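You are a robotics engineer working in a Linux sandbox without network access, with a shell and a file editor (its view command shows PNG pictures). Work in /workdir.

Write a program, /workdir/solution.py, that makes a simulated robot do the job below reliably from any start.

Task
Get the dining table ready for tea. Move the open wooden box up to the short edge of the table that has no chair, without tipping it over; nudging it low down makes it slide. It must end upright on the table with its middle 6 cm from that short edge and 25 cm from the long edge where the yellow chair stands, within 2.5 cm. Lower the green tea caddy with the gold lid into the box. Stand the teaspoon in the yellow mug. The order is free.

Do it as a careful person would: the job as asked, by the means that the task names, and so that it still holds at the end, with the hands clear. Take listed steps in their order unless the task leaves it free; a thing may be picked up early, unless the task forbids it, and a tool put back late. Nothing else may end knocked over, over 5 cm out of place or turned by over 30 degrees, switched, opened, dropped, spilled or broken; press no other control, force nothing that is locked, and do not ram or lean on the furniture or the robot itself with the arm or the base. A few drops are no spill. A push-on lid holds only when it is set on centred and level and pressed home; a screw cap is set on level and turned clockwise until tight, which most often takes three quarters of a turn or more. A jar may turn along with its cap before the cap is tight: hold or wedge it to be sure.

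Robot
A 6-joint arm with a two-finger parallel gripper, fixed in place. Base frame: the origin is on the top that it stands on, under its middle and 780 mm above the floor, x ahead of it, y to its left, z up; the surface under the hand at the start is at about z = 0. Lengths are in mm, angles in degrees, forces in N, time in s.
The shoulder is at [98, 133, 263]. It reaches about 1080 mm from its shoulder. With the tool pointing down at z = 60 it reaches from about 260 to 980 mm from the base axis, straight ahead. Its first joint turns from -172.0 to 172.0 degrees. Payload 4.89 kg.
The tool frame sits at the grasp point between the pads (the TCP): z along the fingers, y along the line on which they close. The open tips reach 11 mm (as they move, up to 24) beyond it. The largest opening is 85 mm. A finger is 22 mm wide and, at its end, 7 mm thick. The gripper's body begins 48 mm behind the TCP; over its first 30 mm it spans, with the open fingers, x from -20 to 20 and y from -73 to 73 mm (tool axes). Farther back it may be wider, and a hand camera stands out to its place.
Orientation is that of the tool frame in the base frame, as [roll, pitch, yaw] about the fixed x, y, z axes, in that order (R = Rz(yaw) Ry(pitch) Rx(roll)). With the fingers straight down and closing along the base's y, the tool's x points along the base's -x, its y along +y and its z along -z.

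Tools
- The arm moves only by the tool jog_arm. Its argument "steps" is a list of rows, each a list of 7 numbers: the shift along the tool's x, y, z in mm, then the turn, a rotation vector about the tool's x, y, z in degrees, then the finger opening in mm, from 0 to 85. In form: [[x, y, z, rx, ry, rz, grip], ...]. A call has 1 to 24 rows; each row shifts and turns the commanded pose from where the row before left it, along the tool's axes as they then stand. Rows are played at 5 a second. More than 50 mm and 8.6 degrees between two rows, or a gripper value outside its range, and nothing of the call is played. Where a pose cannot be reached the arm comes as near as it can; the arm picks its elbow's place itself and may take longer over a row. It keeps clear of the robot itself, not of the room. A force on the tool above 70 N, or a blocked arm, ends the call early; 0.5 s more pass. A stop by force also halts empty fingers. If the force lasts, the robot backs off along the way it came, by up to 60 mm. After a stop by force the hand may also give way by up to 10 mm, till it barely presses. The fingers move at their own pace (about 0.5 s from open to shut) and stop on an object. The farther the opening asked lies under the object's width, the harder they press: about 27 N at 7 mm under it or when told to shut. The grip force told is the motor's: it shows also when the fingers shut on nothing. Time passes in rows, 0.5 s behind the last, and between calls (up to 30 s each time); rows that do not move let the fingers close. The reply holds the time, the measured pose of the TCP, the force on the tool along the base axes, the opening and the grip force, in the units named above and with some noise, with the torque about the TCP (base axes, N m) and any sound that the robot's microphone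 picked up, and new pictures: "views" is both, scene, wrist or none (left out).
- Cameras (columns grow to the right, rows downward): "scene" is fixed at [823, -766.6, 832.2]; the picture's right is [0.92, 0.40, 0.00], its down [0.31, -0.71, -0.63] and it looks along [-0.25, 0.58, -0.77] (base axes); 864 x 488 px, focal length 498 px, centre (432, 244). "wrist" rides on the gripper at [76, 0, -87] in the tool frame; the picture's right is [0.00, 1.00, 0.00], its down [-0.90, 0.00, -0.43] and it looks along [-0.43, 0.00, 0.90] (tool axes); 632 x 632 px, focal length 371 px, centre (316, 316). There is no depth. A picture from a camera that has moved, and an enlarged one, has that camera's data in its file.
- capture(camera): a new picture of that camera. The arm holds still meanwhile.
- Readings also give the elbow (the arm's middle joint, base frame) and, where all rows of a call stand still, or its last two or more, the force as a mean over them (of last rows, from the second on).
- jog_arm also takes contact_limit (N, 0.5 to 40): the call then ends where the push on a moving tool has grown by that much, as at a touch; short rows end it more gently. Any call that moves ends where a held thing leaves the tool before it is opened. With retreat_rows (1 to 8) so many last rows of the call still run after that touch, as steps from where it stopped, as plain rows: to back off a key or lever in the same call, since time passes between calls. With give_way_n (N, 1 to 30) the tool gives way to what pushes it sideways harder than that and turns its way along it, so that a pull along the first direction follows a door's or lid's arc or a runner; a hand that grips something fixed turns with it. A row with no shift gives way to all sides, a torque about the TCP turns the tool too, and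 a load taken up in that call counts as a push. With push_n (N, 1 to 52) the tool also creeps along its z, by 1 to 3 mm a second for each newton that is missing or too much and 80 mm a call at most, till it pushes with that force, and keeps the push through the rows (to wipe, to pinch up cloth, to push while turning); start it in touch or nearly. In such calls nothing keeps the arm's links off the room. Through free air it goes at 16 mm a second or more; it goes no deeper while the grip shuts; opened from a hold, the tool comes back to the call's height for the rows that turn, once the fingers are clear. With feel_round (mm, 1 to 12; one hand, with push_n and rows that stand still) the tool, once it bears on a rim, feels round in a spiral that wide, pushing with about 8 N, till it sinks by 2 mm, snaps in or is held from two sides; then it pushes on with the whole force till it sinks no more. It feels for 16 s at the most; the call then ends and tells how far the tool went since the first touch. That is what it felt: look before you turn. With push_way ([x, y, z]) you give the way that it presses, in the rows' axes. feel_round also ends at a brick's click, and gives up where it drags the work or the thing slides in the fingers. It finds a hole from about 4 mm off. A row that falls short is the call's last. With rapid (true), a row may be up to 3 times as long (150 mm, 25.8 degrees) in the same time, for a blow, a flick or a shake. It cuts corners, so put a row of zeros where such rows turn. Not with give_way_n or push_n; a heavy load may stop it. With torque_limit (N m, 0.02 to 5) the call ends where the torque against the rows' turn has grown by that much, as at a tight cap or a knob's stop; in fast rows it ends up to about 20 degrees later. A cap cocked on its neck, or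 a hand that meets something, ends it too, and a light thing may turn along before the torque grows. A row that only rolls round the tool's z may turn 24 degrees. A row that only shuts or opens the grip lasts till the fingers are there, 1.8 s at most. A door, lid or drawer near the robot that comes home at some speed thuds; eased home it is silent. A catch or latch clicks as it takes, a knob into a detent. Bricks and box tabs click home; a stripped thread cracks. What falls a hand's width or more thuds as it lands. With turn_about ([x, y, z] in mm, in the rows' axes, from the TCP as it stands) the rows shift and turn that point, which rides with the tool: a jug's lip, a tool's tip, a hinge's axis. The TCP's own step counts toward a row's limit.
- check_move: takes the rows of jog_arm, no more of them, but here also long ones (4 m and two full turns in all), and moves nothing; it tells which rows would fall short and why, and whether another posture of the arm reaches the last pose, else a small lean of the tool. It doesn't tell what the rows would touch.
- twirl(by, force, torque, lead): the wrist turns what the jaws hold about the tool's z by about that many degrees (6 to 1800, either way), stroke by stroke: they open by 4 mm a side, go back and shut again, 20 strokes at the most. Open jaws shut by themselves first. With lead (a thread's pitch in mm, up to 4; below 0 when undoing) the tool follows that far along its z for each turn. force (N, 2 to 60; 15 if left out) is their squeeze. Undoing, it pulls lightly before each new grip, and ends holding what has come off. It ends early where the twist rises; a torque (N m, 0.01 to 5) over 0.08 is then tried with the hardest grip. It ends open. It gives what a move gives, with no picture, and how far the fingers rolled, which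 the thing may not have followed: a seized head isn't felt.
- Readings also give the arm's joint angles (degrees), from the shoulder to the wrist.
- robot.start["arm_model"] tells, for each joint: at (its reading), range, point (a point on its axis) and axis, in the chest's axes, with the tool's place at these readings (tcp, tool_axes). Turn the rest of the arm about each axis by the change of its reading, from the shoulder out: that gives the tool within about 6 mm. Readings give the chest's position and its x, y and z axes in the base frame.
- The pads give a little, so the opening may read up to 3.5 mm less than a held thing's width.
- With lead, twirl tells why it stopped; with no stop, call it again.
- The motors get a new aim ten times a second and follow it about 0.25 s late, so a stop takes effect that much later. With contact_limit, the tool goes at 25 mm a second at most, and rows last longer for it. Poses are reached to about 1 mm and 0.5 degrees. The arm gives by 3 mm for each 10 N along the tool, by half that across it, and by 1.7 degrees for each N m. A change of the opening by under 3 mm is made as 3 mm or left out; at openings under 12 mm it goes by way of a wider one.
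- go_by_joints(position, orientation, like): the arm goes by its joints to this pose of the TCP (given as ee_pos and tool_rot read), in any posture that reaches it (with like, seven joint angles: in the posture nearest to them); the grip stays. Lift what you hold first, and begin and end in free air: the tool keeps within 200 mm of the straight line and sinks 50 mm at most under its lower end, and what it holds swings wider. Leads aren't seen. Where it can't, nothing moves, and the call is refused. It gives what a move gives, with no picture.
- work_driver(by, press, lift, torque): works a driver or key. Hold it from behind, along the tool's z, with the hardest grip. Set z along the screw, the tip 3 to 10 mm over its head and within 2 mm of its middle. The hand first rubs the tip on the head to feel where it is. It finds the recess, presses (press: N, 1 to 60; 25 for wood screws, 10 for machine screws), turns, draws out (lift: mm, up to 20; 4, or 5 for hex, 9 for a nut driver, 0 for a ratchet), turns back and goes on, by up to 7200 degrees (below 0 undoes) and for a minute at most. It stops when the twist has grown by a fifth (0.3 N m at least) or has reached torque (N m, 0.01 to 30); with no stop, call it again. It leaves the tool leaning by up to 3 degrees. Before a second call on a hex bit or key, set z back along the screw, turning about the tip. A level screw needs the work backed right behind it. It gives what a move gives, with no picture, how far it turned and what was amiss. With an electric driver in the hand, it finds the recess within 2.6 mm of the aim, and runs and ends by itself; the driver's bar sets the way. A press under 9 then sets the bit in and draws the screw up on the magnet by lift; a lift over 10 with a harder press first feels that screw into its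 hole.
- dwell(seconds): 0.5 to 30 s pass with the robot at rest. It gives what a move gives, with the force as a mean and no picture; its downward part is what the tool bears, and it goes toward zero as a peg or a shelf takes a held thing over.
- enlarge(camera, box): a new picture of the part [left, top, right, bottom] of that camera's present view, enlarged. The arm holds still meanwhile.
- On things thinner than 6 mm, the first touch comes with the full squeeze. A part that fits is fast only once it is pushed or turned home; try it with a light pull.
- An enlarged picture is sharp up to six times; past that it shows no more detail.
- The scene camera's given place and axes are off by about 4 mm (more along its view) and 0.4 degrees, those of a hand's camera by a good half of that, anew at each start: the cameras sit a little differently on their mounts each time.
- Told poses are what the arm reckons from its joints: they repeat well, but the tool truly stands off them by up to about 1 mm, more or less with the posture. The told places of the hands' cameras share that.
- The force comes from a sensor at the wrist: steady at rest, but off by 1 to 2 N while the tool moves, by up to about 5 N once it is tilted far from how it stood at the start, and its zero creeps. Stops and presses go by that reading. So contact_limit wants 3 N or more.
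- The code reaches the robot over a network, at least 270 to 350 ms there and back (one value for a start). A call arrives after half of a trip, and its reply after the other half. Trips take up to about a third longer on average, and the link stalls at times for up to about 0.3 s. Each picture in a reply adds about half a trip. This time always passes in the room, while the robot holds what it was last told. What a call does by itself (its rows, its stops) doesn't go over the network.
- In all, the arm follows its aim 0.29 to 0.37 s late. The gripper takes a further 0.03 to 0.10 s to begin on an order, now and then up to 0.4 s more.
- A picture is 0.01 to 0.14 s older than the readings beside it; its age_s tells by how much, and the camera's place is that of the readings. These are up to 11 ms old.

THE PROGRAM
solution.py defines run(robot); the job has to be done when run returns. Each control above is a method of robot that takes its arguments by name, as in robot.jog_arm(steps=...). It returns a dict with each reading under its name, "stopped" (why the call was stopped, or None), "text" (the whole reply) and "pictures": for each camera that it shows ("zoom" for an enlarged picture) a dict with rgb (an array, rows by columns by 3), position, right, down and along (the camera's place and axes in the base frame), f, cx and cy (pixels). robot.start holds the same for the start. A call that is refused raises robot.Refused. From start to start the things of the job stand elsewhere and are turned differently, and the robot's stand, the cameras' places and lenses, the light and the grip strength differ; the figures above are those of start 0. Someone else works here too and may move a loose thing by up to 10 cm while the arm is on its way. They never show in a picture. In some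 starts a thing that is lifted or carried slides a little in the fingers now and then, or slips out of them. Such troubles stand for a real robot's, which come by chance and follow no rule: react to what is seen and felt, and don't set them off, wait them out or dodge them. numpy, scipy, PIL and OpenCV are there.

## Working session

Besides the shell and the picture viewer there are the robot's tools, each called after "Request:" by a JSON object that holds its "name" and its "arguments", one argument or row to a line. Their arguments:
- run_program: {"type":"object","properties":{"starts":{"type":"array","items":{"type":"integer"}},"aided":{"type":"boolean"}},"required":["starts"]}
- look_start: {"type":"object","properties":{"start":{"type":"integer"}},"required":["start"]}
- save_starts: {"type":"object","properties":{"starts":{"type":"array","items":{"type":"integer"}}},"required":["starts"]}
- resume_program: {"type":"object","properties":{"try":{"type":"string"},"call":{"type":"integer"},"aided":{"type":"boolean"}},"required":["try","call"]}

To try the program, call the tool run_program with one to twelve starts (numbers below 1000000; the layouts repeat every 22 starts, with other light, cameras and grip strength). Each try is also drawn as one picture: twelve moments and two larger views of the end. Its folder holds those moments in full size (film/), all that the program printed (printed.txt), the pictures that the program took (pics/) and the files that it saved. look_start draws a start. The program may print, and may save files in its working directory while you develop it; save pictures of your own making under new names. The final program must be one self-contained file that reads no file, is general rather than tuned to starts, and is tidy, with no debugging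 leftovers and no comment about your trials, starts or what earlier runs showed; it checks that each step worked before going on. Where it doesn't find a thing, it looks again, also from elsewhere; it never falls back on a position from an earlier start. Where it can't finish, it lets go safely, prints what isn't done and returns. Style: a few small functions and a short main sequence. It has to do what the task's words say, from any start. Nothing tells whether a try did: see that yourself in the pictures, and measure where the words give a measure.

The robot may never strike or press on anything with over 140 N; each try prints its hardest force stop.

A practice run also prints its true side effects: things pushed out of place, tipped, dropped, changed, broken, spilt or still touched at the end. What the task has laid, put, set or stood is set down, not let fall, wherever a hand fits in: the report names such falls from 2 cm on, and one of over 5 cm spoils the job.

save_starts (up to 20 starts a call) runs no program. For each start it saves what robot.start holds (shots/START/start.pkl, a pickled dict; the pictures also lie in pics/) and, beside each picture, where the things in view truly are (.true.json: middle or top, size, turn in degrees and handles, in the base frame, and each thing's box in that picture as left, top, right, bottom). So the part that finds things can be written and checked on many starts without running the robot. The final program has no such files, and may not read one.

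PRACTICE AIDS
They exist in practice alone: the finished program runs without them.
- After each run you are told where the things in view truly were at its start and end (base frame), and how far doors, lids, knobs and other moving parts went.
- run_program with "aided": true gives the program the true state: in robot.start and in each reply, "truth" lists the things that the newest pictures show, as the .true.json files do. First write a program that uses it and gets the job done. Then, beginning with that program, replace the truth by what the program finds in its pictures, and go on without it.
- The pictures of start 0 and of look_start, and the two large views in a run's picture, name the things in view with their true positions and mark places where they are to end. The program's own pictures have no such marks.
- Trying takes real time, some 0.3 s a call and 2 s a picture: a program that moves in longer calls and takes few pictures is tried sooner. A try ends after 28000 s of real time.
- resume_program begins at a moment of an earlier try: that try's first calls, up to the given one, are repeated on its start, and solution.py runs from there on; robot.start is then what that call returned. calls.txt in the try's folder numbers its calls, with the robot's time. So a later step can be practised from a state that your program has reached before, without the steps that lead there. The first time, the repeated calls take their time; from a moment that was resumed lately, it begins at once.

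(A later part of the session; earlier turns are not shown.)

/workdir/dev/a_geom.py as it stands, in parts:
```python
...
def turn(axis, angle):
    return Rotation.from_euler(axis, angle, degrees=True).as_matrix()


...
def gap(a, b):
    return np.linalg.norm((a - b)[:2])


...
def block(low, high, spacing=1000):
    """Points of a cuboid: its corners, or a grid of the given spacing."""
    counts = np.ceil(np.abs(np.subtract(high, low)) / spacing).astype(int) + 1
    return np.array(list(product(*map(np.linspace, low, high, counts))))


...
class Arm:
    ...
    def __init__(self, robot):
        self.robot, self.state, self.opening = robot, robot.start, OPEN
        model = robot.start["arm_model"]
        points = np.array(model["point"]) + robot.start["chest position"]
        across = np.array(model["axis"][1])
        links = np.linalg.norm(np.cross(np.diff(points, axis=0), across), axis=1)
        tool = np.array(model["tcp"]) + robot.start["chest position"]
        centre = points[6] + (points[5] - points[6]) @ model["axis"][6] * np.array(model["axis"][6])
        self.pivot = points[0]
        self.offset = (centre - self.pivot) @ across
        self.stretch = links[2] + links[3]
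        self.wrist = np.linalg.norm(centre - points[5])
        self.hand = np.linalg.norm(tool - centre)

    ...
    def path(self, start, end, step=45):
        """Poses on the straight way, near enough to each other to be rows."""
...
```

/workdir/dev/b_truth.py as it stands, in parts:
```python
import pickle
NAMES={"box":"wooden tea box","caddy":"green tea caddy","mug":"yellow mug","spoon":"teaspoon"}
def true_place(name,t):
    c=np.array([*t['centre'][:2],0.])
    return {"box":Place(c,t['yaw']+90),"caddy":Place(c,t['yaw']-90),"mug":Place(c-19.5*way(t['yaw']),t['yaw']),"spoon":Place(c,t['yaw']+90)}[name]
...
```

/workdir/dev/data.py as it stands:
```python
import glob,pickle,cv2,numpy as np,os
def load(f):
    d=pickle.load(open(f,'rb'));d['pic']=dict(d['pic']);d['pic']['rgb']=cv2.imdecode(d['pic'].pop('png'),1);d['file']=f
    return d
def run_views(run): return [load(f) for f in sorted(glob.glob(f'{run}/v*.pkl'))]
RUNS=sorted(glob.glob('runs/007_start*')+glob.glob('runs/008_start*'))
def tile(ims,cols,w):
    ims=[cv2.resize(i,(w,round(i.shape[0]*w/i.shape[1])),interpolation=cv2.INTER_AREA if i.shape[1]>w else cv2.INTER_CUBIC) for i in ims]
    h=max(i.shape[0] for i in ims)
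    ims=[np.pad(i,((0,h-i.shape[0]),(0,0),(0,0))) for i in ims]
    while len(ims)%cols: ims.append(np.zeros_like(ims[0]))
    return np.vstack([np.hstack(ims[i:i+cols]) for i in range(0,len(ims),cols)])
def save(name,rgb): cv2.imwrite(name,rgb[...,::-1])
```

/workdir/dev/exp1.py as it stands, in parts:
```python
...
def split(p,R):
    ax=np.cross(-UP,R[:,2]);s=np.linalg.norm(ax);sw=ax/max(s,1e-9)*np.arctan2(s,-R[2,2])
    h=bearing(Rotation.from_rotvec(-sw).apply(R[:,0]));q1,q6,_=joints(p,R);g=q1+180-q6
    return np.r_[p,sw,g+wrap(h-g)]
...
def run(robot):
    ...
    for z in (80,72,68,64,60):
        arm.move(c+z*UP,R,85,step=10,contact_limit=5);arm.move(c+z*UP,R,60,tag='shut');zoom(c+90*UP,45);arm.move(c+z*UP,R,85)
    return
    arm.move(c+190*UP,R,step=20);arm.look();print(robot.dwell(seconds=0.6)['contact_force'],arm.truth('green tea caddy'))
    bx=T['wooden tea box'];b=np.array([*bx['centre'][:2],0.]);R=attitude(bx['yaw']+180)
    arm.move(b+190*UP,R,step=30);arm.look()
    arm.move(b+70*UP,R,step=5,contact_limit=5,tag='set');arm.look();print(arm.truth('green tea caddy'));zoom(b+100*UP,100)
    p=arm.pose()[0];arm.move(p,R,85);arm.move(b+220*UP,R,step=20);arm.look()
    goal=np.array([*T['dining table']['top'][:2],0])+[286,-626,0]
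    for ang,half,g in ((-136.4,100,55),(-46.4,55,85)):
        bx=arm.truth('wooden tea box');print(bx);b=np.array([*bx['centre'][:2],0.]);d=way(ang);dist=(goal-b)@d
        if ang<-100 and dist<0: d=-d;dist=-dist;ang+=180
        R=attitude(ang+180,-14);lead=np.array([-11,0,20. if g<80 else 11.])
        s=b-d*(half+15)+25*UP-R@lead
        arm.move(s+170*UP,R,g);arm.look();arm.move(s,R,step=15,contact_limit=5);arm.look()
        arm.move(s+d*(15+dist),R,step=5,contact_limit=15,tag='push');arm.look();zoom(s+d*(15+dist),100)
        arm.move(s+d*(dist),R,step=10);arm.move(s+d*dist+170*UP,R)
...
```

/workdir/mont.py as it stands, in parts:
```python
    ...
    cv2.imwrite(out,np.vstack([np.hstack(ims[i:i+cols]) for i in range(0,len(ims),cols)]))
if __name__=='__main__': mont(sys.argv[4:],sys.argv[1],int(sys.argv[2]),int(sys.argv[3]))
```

View /tmp/m.png

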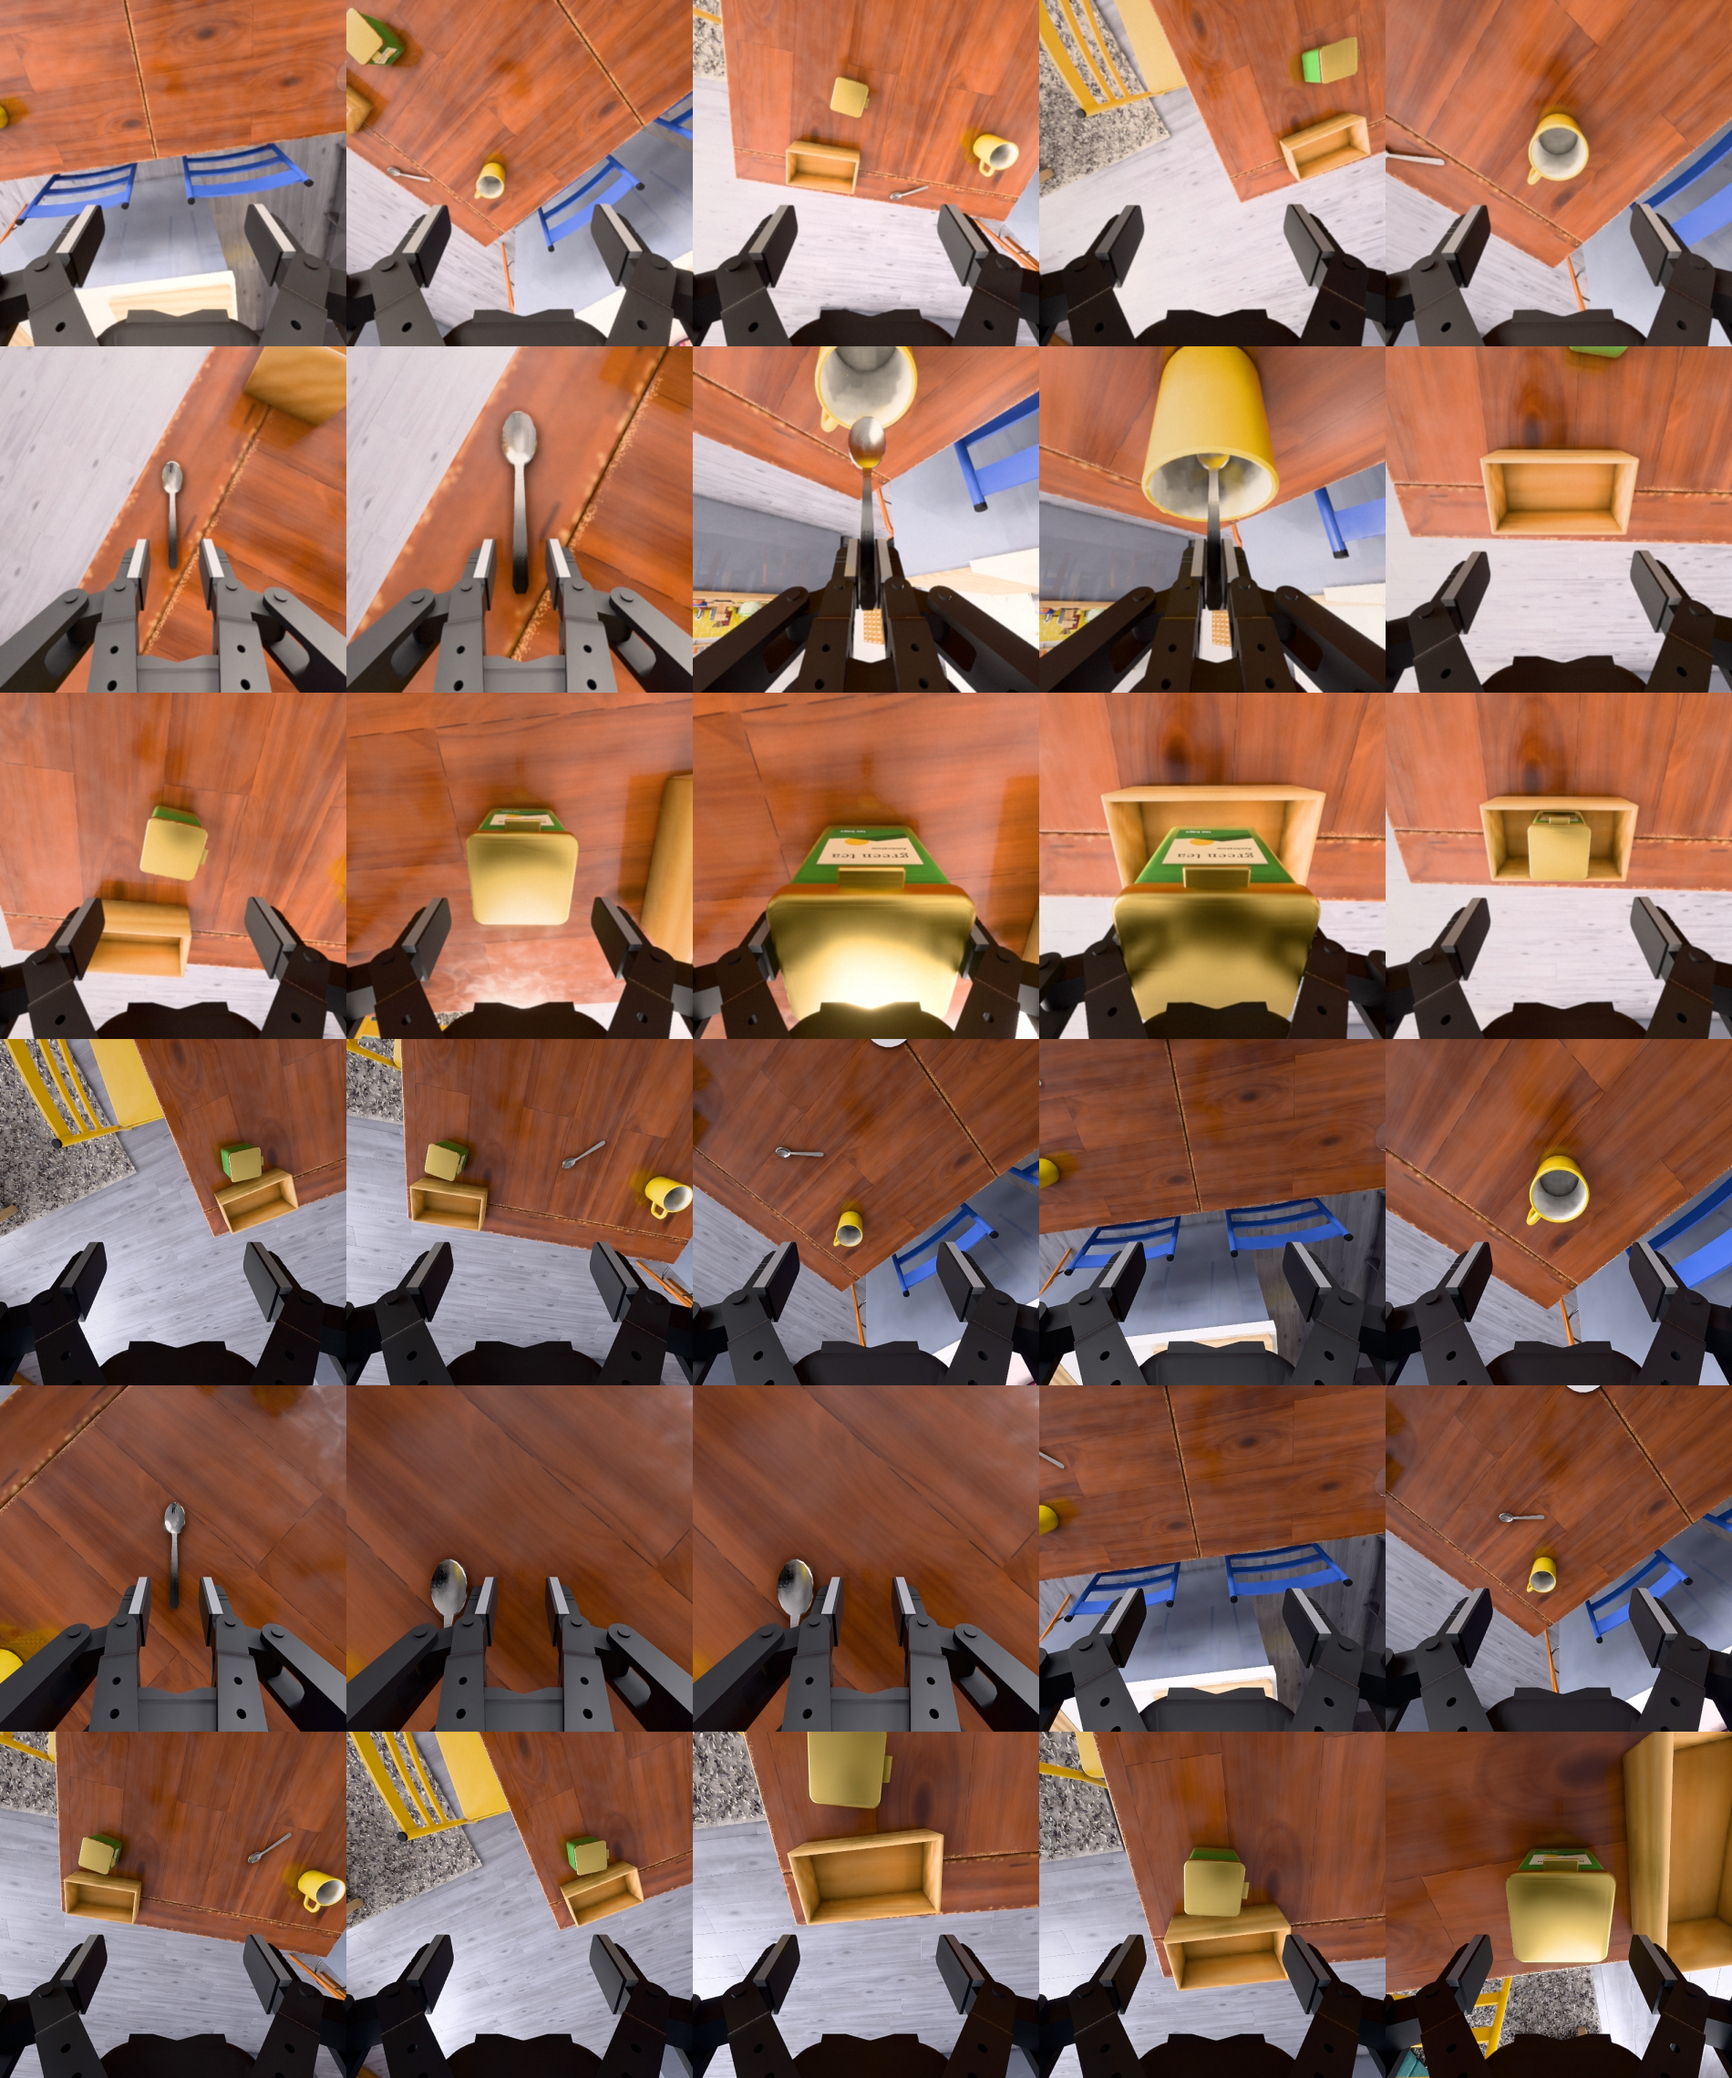

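```bash
cd /workdir; cat > dev/col2.py <<'E'
import sys;sys.path.insert(0,'dev')
from data import *
exec(open('dev/a_geom.py').read());exec(open('dev/b_truth.py').read())
def proj(p,P):
    D=P-p['position'];z=D@p['along'];return np.c_[p['cx']+p['f']*(D@p['right'])/z,p['cy']+p['f']*(D@p['down'])/z]
def samp(p,P):
    q=proj(p,P).round().astype(int);ok=(q[:,0]>=0)&(q[:,0]<632)&(q[:,1]>=0)&(q[:,1]<365)
    return p['rgb'][q[ok,1],q[ok,0]].astype(float)
def feats(c):
    c=np.log(c+4);return np.c_[c[:,0]-c[:,1],c[:,1]-c[:,2],np.exp(c[:,0])]
def collect(V):
    out={}
    for v in V:
        if v['tag']!='survey' and not v['tag'].startswith('inspect'): continue
        T=v['truth'];P={k:true_place(k,T[n]) for k,n in NAMES.items()}
        goal=np.array([*V[0]['truth']['dining table']['top'][:2],0])+[286,-626,0]
        W=lambda k,pts:P[k].at+pts@turn('z',P[k].yaw).T
        ang=np.radians(np.arange(0,360,5))
        S=dict(table=goal+block((-200,-40,0),(680,600,0),12)@turn('z',43.6).T,floor=goal+block((-200,-300,0),(600,-100,0),12)@turn('z',43.6).T,
          lid=W('caddy',block((-30,-30,102),(30,30,102),4)),mug=W('mug',np.c_[36*np.cos(ang),36*np.sin(ang),0*ang+90]),
          spoon=W('spoon',np.vstack([block((-55,-1,5),(20,1,5),2),block((35,-7,5),(58,7,5),2)])) if T['teaspoon']['centre'][2]<20 else np.zeros((0,3)),
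          box=W('box',block((-90,-45,10),(90,45,80),8)) if not in_box(P['caddy'],P['box']) else np.zeros((0,3)))
        for k,pts in S.items(): out.setdefault(k,[]).append(samp(v['pic'],pts))
    return {k:np.vstack(x) for k,x in out.items()}
def in_box(c,b): return gap(c.at,b.at)<60
if __name__=='__main__':
  for r in RUNS:
    C=collect(run_views(r)[:14]);s=r[-7:]
    for k in ('floor','table','box','lid','mug','spoon'):
        f=feats(C[k]);q=np.percentile(f,[10,50,90],axis=0)
        s+=f" |{k[:3]} a{q[0,0]:.2f}/{q[1,0]:.2f}/{q[2,0]:.2f} b{q[0,1]:.2f}/{q[1,1]:.2f}/{q[2,1]:.2f}" if k!='floor' else f" |flo {q[1,0]:.2f} {q[1,1]:.2f} R{q[1,2]:.0f}"
    print(s.replace('0.','.'))
E
python3 dev/col2.py
```

```text
_start1 |flo .08 -.01 R226 |tab a.49/.66/.73 b.45/.69/1.22 |box a.35/.46/.53 b.70/1.20/2.00 |lid a.22/.24/.25 b.76/.91/1.05 |mug a.12/.18/.34 b.18/.71/1.38 |spo a.07/.11/.27 b.04/.07/.20
start11 |flo .03 -.01 R204 |tab a.38/.58/.65 b.36/.58/.96 |box a.26/.42/.50 b.47/1.04/1.71 |lid a.15/.18/.21 b.52/.73/.94 |mug a.03/.10/.16 b.09/.38/.84 |spo a.04/.07/.14 b.06/.08/.12
start21 |flo .03 -.03 R228 |tab a.45/.56/.64 b.28/.48/.78 |box a.29/.39/.46 b.56/.83/1.34 |lid a.13/.16/.18 b.45/.59/.62 |mug a.00/.03/.09 b.02/.46/.73 |spo a.04/.07/.16 b.03/.05/.12
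_start8 |flo .12 .04 R220 |tab a.45/.68/.74 b.60/.84/1.41 |box a.33/.48/.55 b.62/1.40/2.10 |lid a.22/.24/.26 b.79/.96/1.10 |mug a.06/.15/.30 b.11/.51/2.44 |spo a.14/.31/.82 b.10/.35/1.45
_start0 |flo .06 -.03 R228 |tab a.39/.54/.61 b.24/.37/.63 |box a.28/.40/.49 b.40/.65/1.15 |lid a.17/.21/.22 b.42/.59/.67 |mug a.09/.12/.18 b.16/.26/.39 |spo a.07/.10/.19 b.03/.05/.08
start10 |flo .03 -.07 R219 |tab a.44/.57/.65 b.26/.43/.71 |box a.24/.41/.48 b.33/.73/1.22 |lid a.14/.17/.19 b.40/.57/.67 |mug a.02/.08/.12 b.05/.24/.49 |spo a.04/.07/.17 b.00/.02/.14
start12 |flo .03 .01 R239 |tab a.36/.52/.62 b.29/.50/.88 |box a.26/.35/.44 b.42/.69/1.21 |lid a.15/.17/.19 b.55/.72/.82 |mug a.05/.08/.19 b.16/.32/.71 |spo a.01/.10/.33 b.07/.11/.27
start13 |flo .02 -.09 R164 |tab a.42/.57/.64 b.24/.39/.76 |box a.26/.40/.48 b.55/.86/1.52 |lid a.15/.17/.18 b.54/.59/.69 |mug a.08/.11/.16 b.26/.45/.81 |spo a.03/.05/.08 b-.02/-.01/.01
start14 |flo .04 .01 R232 |tab a.42/.57/.63 b.39/.57/.91 |box a.24/.42/.50 b.46/1.04/1.69 |lid a.16/.18/.20 b.47/.66/.80 |mug a.00/.05/.14 b.08/.27/.61 |spo a.06/.10/.27 b.08/.12/.97
_start2 |flo .04 -.05 R237 |tab a.42/.57/.65 b.26/.42/.73 |box a.25/.44/.52 b.35/.80/1.41 |lid a.17/.19/.21 b.50/.58/.66 |mug a.02/.09/.31 b.06/.27/1.23 |spo a.06/.08/.14 b-.01/.01/.05
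start21 |flo .03 -.03 R243 |tab a.45/.56/.63 b.28/.47/.74 |box a.27/.37/.44 b.51/.81/1.27 |lid a.14/.16/.18 b.45/.59/.63 |mug a.00/.03/.09 b.02/.44/.67 |spo a.04/.07/.16 b.03/.05/.14
_start3 |flo .04 .05 R256 |tab a.43/.60/.68 b.47/.71/1.13 |box a.28/.44/.51 b.58/1.09/1.76 |lid a.20/.22/.24 b.71/.80/1.00 |mug a.12/.16/.28 b.37/.53/.85 |spo a.09/.11/.15 b.12/.15/.20Traceback (most recent call last):
  File "/workdir/dev/col2.py", line 28, in <module>
    C=collect(run_views(r)[:14]);s=r[-7:]
  File "/workdir/dev/col2.py", line 16, in collect
    goal=np.array([*V[0]['truth']['dining table']['top'][:2],0])+[286,-626,0]
                    ~~~~~~~~~~~~~^^^^^^^^^^^^^^^^
KeyError: 'dining table'
```

```bash
cd /workdir; sed -i "s/goal=np.array(\[\*V\[0\]\['truth'\]\['dining table'\]\['top'\]\[:2\],0\])+\[286,-626,0\]/goal=np.array([*V[0]['truth']['yellow mug']['centre'][:2],0])+[-233,-489,0]/" dev/col2.py; cat > dev/col3.py <<'E'
exec(open('dev/col2.py').read().split("if __name__")[0])
def white(pics):
    px=np.vstack([p['rgb'][::4,::4].reshape(-1,3) for p in pics]).astype(np.float32)
    hi,lo=px.max(1),px.min(1)
    m=np.median(px[(lo>100)&(hi<250)&(lo>0.72*hi)],axis=0)
    return m/m.mean()
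def hs(c,w):
    h=cv2.cvtColor((c/w/255).astype(np.float32)[None],cv2.COLOR_RGB2HSV)[0];h[:,0]=(h[:,0]+60)%360-60;return h
for r in RUNS:
    V=run_views(r)[:14];C=collect(V);w=white([v['pic'] for v in V[:4]]);s=r[-7:]+' '+str(w.round(2))
    for k in ('table','box','lid','mug','spoon'):
        q=np.percentile(hs(C[k],w),[8,50,92],axis=0)
        s+=f" |{k[:3]} {q[0,0]:.0f}/{q[1,0]:.0f}/{q[2,0]:.0f} s{q[0,1]:.2f}/{q[2,1]:.2f}"
    print(s.replace('0.','.'))
E
python3 dev/col3.py
```

```text
_start1 [1.04 .96 1.  ] |tab 21/23/36 s.64/.89 |box 35/36/38 s.62/.96 |lid 46/46/47 s.62/.74 |mug 38/49/52 s.23/.88 |spo 25/42/66 s.08/.42
start11 [1.02 .99 .98] |tab 19/22/36 s.54/.82 |box 33/35/37 s.46/.93 |lid 44/45/46 s.45/.70 |mug 47/49/62 s.07/.64 |spo 23/34/53 s.06/.21
start21 [1.01 .98 1.01] |tab 19/22/31 s.53/.79 |box 33/35/37 s.56/.87 |lid 45/46/47 s.44/.56 |mug 52/61/102 s.05/.57 |spo 30/44/55 s.08/.28
_start8 [1.07 .97 .96] |tab 22/25/38 s.67/.91 |box 35/37/39 s.54/.98 |lid 47/48/49 s.61/.74 |mug 41/53/81 s.09/1.00 |spo 23/29/41 s.12/.99
_start0 [1.03 .97 1.  ] |tab 18/20/34 s.49/.71 |box 31/33/36 s.45/.83 |lid 44/44/45 s.43/.59 |mug 40/47/53 s.20/.43 |spo 23/36/47 s.08/.24
start10 [.99 .97 1.04] |tab 18/21/33 s.54/.78 |box 31/33/35 s.43/.86 |lid 44/45/46 s.43/.61 |mug 45/50/64 s.10/.50 |spo 27/37/49 s.08/.36
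start12 [1.03 1.   .98] |tab 20/22/35 s.47/.79 |box 32/34/36 s.44/.83 |lid 45/46/47 s.48/.63 |mug 42/50/55 s.15/.64 |spo 24/34/91 s.05/.45
start13 [.98 .97 1.06] |tab 17/20/35 s.56/.80 |box 33/34/38 s.58/.91 |lid 44/45/46 s.55/.64 |mug 45/48/51 s.35/.69 |spo 31/39/50 s.09/.16
start14 [1.03 .99 .98] |tab 20/23/35 s.56/.80 |box 33/35/38 s.42/.92 |lid 44/45/46 s.42/.63 |mug 46/56/96 s.06/.53 |spo 27/39/49 s.09/.76
_start2 [1.01 .97 1.02] |tab 18/21/34 s.53/.77 |box 31/33/36 s.44/.89 |lid 44/45/46 s.50/.61 |mug 41/49/72 s.12/.84 |spo 26/37/51 s.06/.18
start21 [1.01 .98 1.01] |tab 19/21/29 s.53/.78 |box 34/35/39 s.50/.85 |lid 45/46/47 s.44/.56 |mug 52/61/104 s.04/.54 |spo 28/41/52 s.08/.32
_start3 [1.06 .99 .95] |tab 22/24/37 s.59/.84 |box 34/36/40 s.48/.92 |lid 45/46/47 s.55/.70 |mug 40/47/52 s.33/.68 |spo 33/42/52 s.10/.22
_start4 [1.08 .97 .96] |tab 20/22/35 s.55/.81 |box 34/35/38 s.46/.87 |lid 46/46/52 s.46/.59 |mug 45/51/90 s.13/.53 |spo 24/40/62 s.07/.59
_start5 [1.01 .97 1.02] |tab 20/23/36 s.68/.89 |box 33/35/37 s.60/.96 |lid 44/45/46 s.61/.73 |mug 40/50/58 s.20/.94 |spo 17/25/36 s.08/.27
_start6 [1.02 .99 .99] |tab 23/25/35 s.72/.93 |box 33/35/37 s.64/.99 |lid 44/45/70 s.15/.72 |mug 41/51/73 s.11/.96 |spo 25/33/42 s.15/.70
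_start9 [.95 .98 1.08] |tab 18/20/35 s.55/.82 |box 33/34/36 s.59/.89 |lid 46/47/48 s.49/.57 |mug 34/46/51 s.16/.93 |spo 20/46/76 s.06/.72
```

```bash
cd /workdir; cat > dev/cls.py <<'E'
import sys;sys.path.insert(0,'dev')
from data import *
def white(pics):
    px=np.vstack([p['rgb'][::4,::4].reshape(-1,3) for p in pics]).astype(np.float32)
    hi,lo=px.max(1),px.min(1)
    m=np.median(px[(lo>100)&(hi<250)&(lo>0.72*hi)],axis=0)
    return m/m.mean()
def classes(rgb,w):
    h,s,v=cv2.split(cv2.cvtColor(cv2.GaussianBlur(rgb/w/255,(3,3),0.6).astype(np.float32),cv2.COLOR_RGB2HSV))
    k=np.array([0,1,2,3,4,5,0])[np.digitize(h,[28.5,41,72,180,270,330])]
    k[(s<np.where(k==0,0.33,0.25))|(v<0.08)]=6
    return k
PAL=np.array([[110,40,20],[255,150,60],[255,255,0],[0,200,0],[0,0,255],[255,0,255],[150,150,150]],np.uint8)
if __name__=='__main__':
    ims=[]
    for r in ['runs/007_start8','runs/008_start12','runs/008_start6','runs/008_start21']:
        V=run_views(r);w=white([v['pic'] for v in V[:4]])
        pick=[V[2]]+[next((v for v in V if v['tag']==t),V[1]) for t in ('inspect mug','stayed spoon','inspect box','stayed caddy')]
        ims+=[v['pic']['rgb'][:480] for v in pick]+[PAL[classes(v['pic']['rgb'],w)][:480] for v in pick]
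    save('/tmp/m.png',tile(ims,5,340))
E
python3 dev/cls.py
```

```text
(no output)
```

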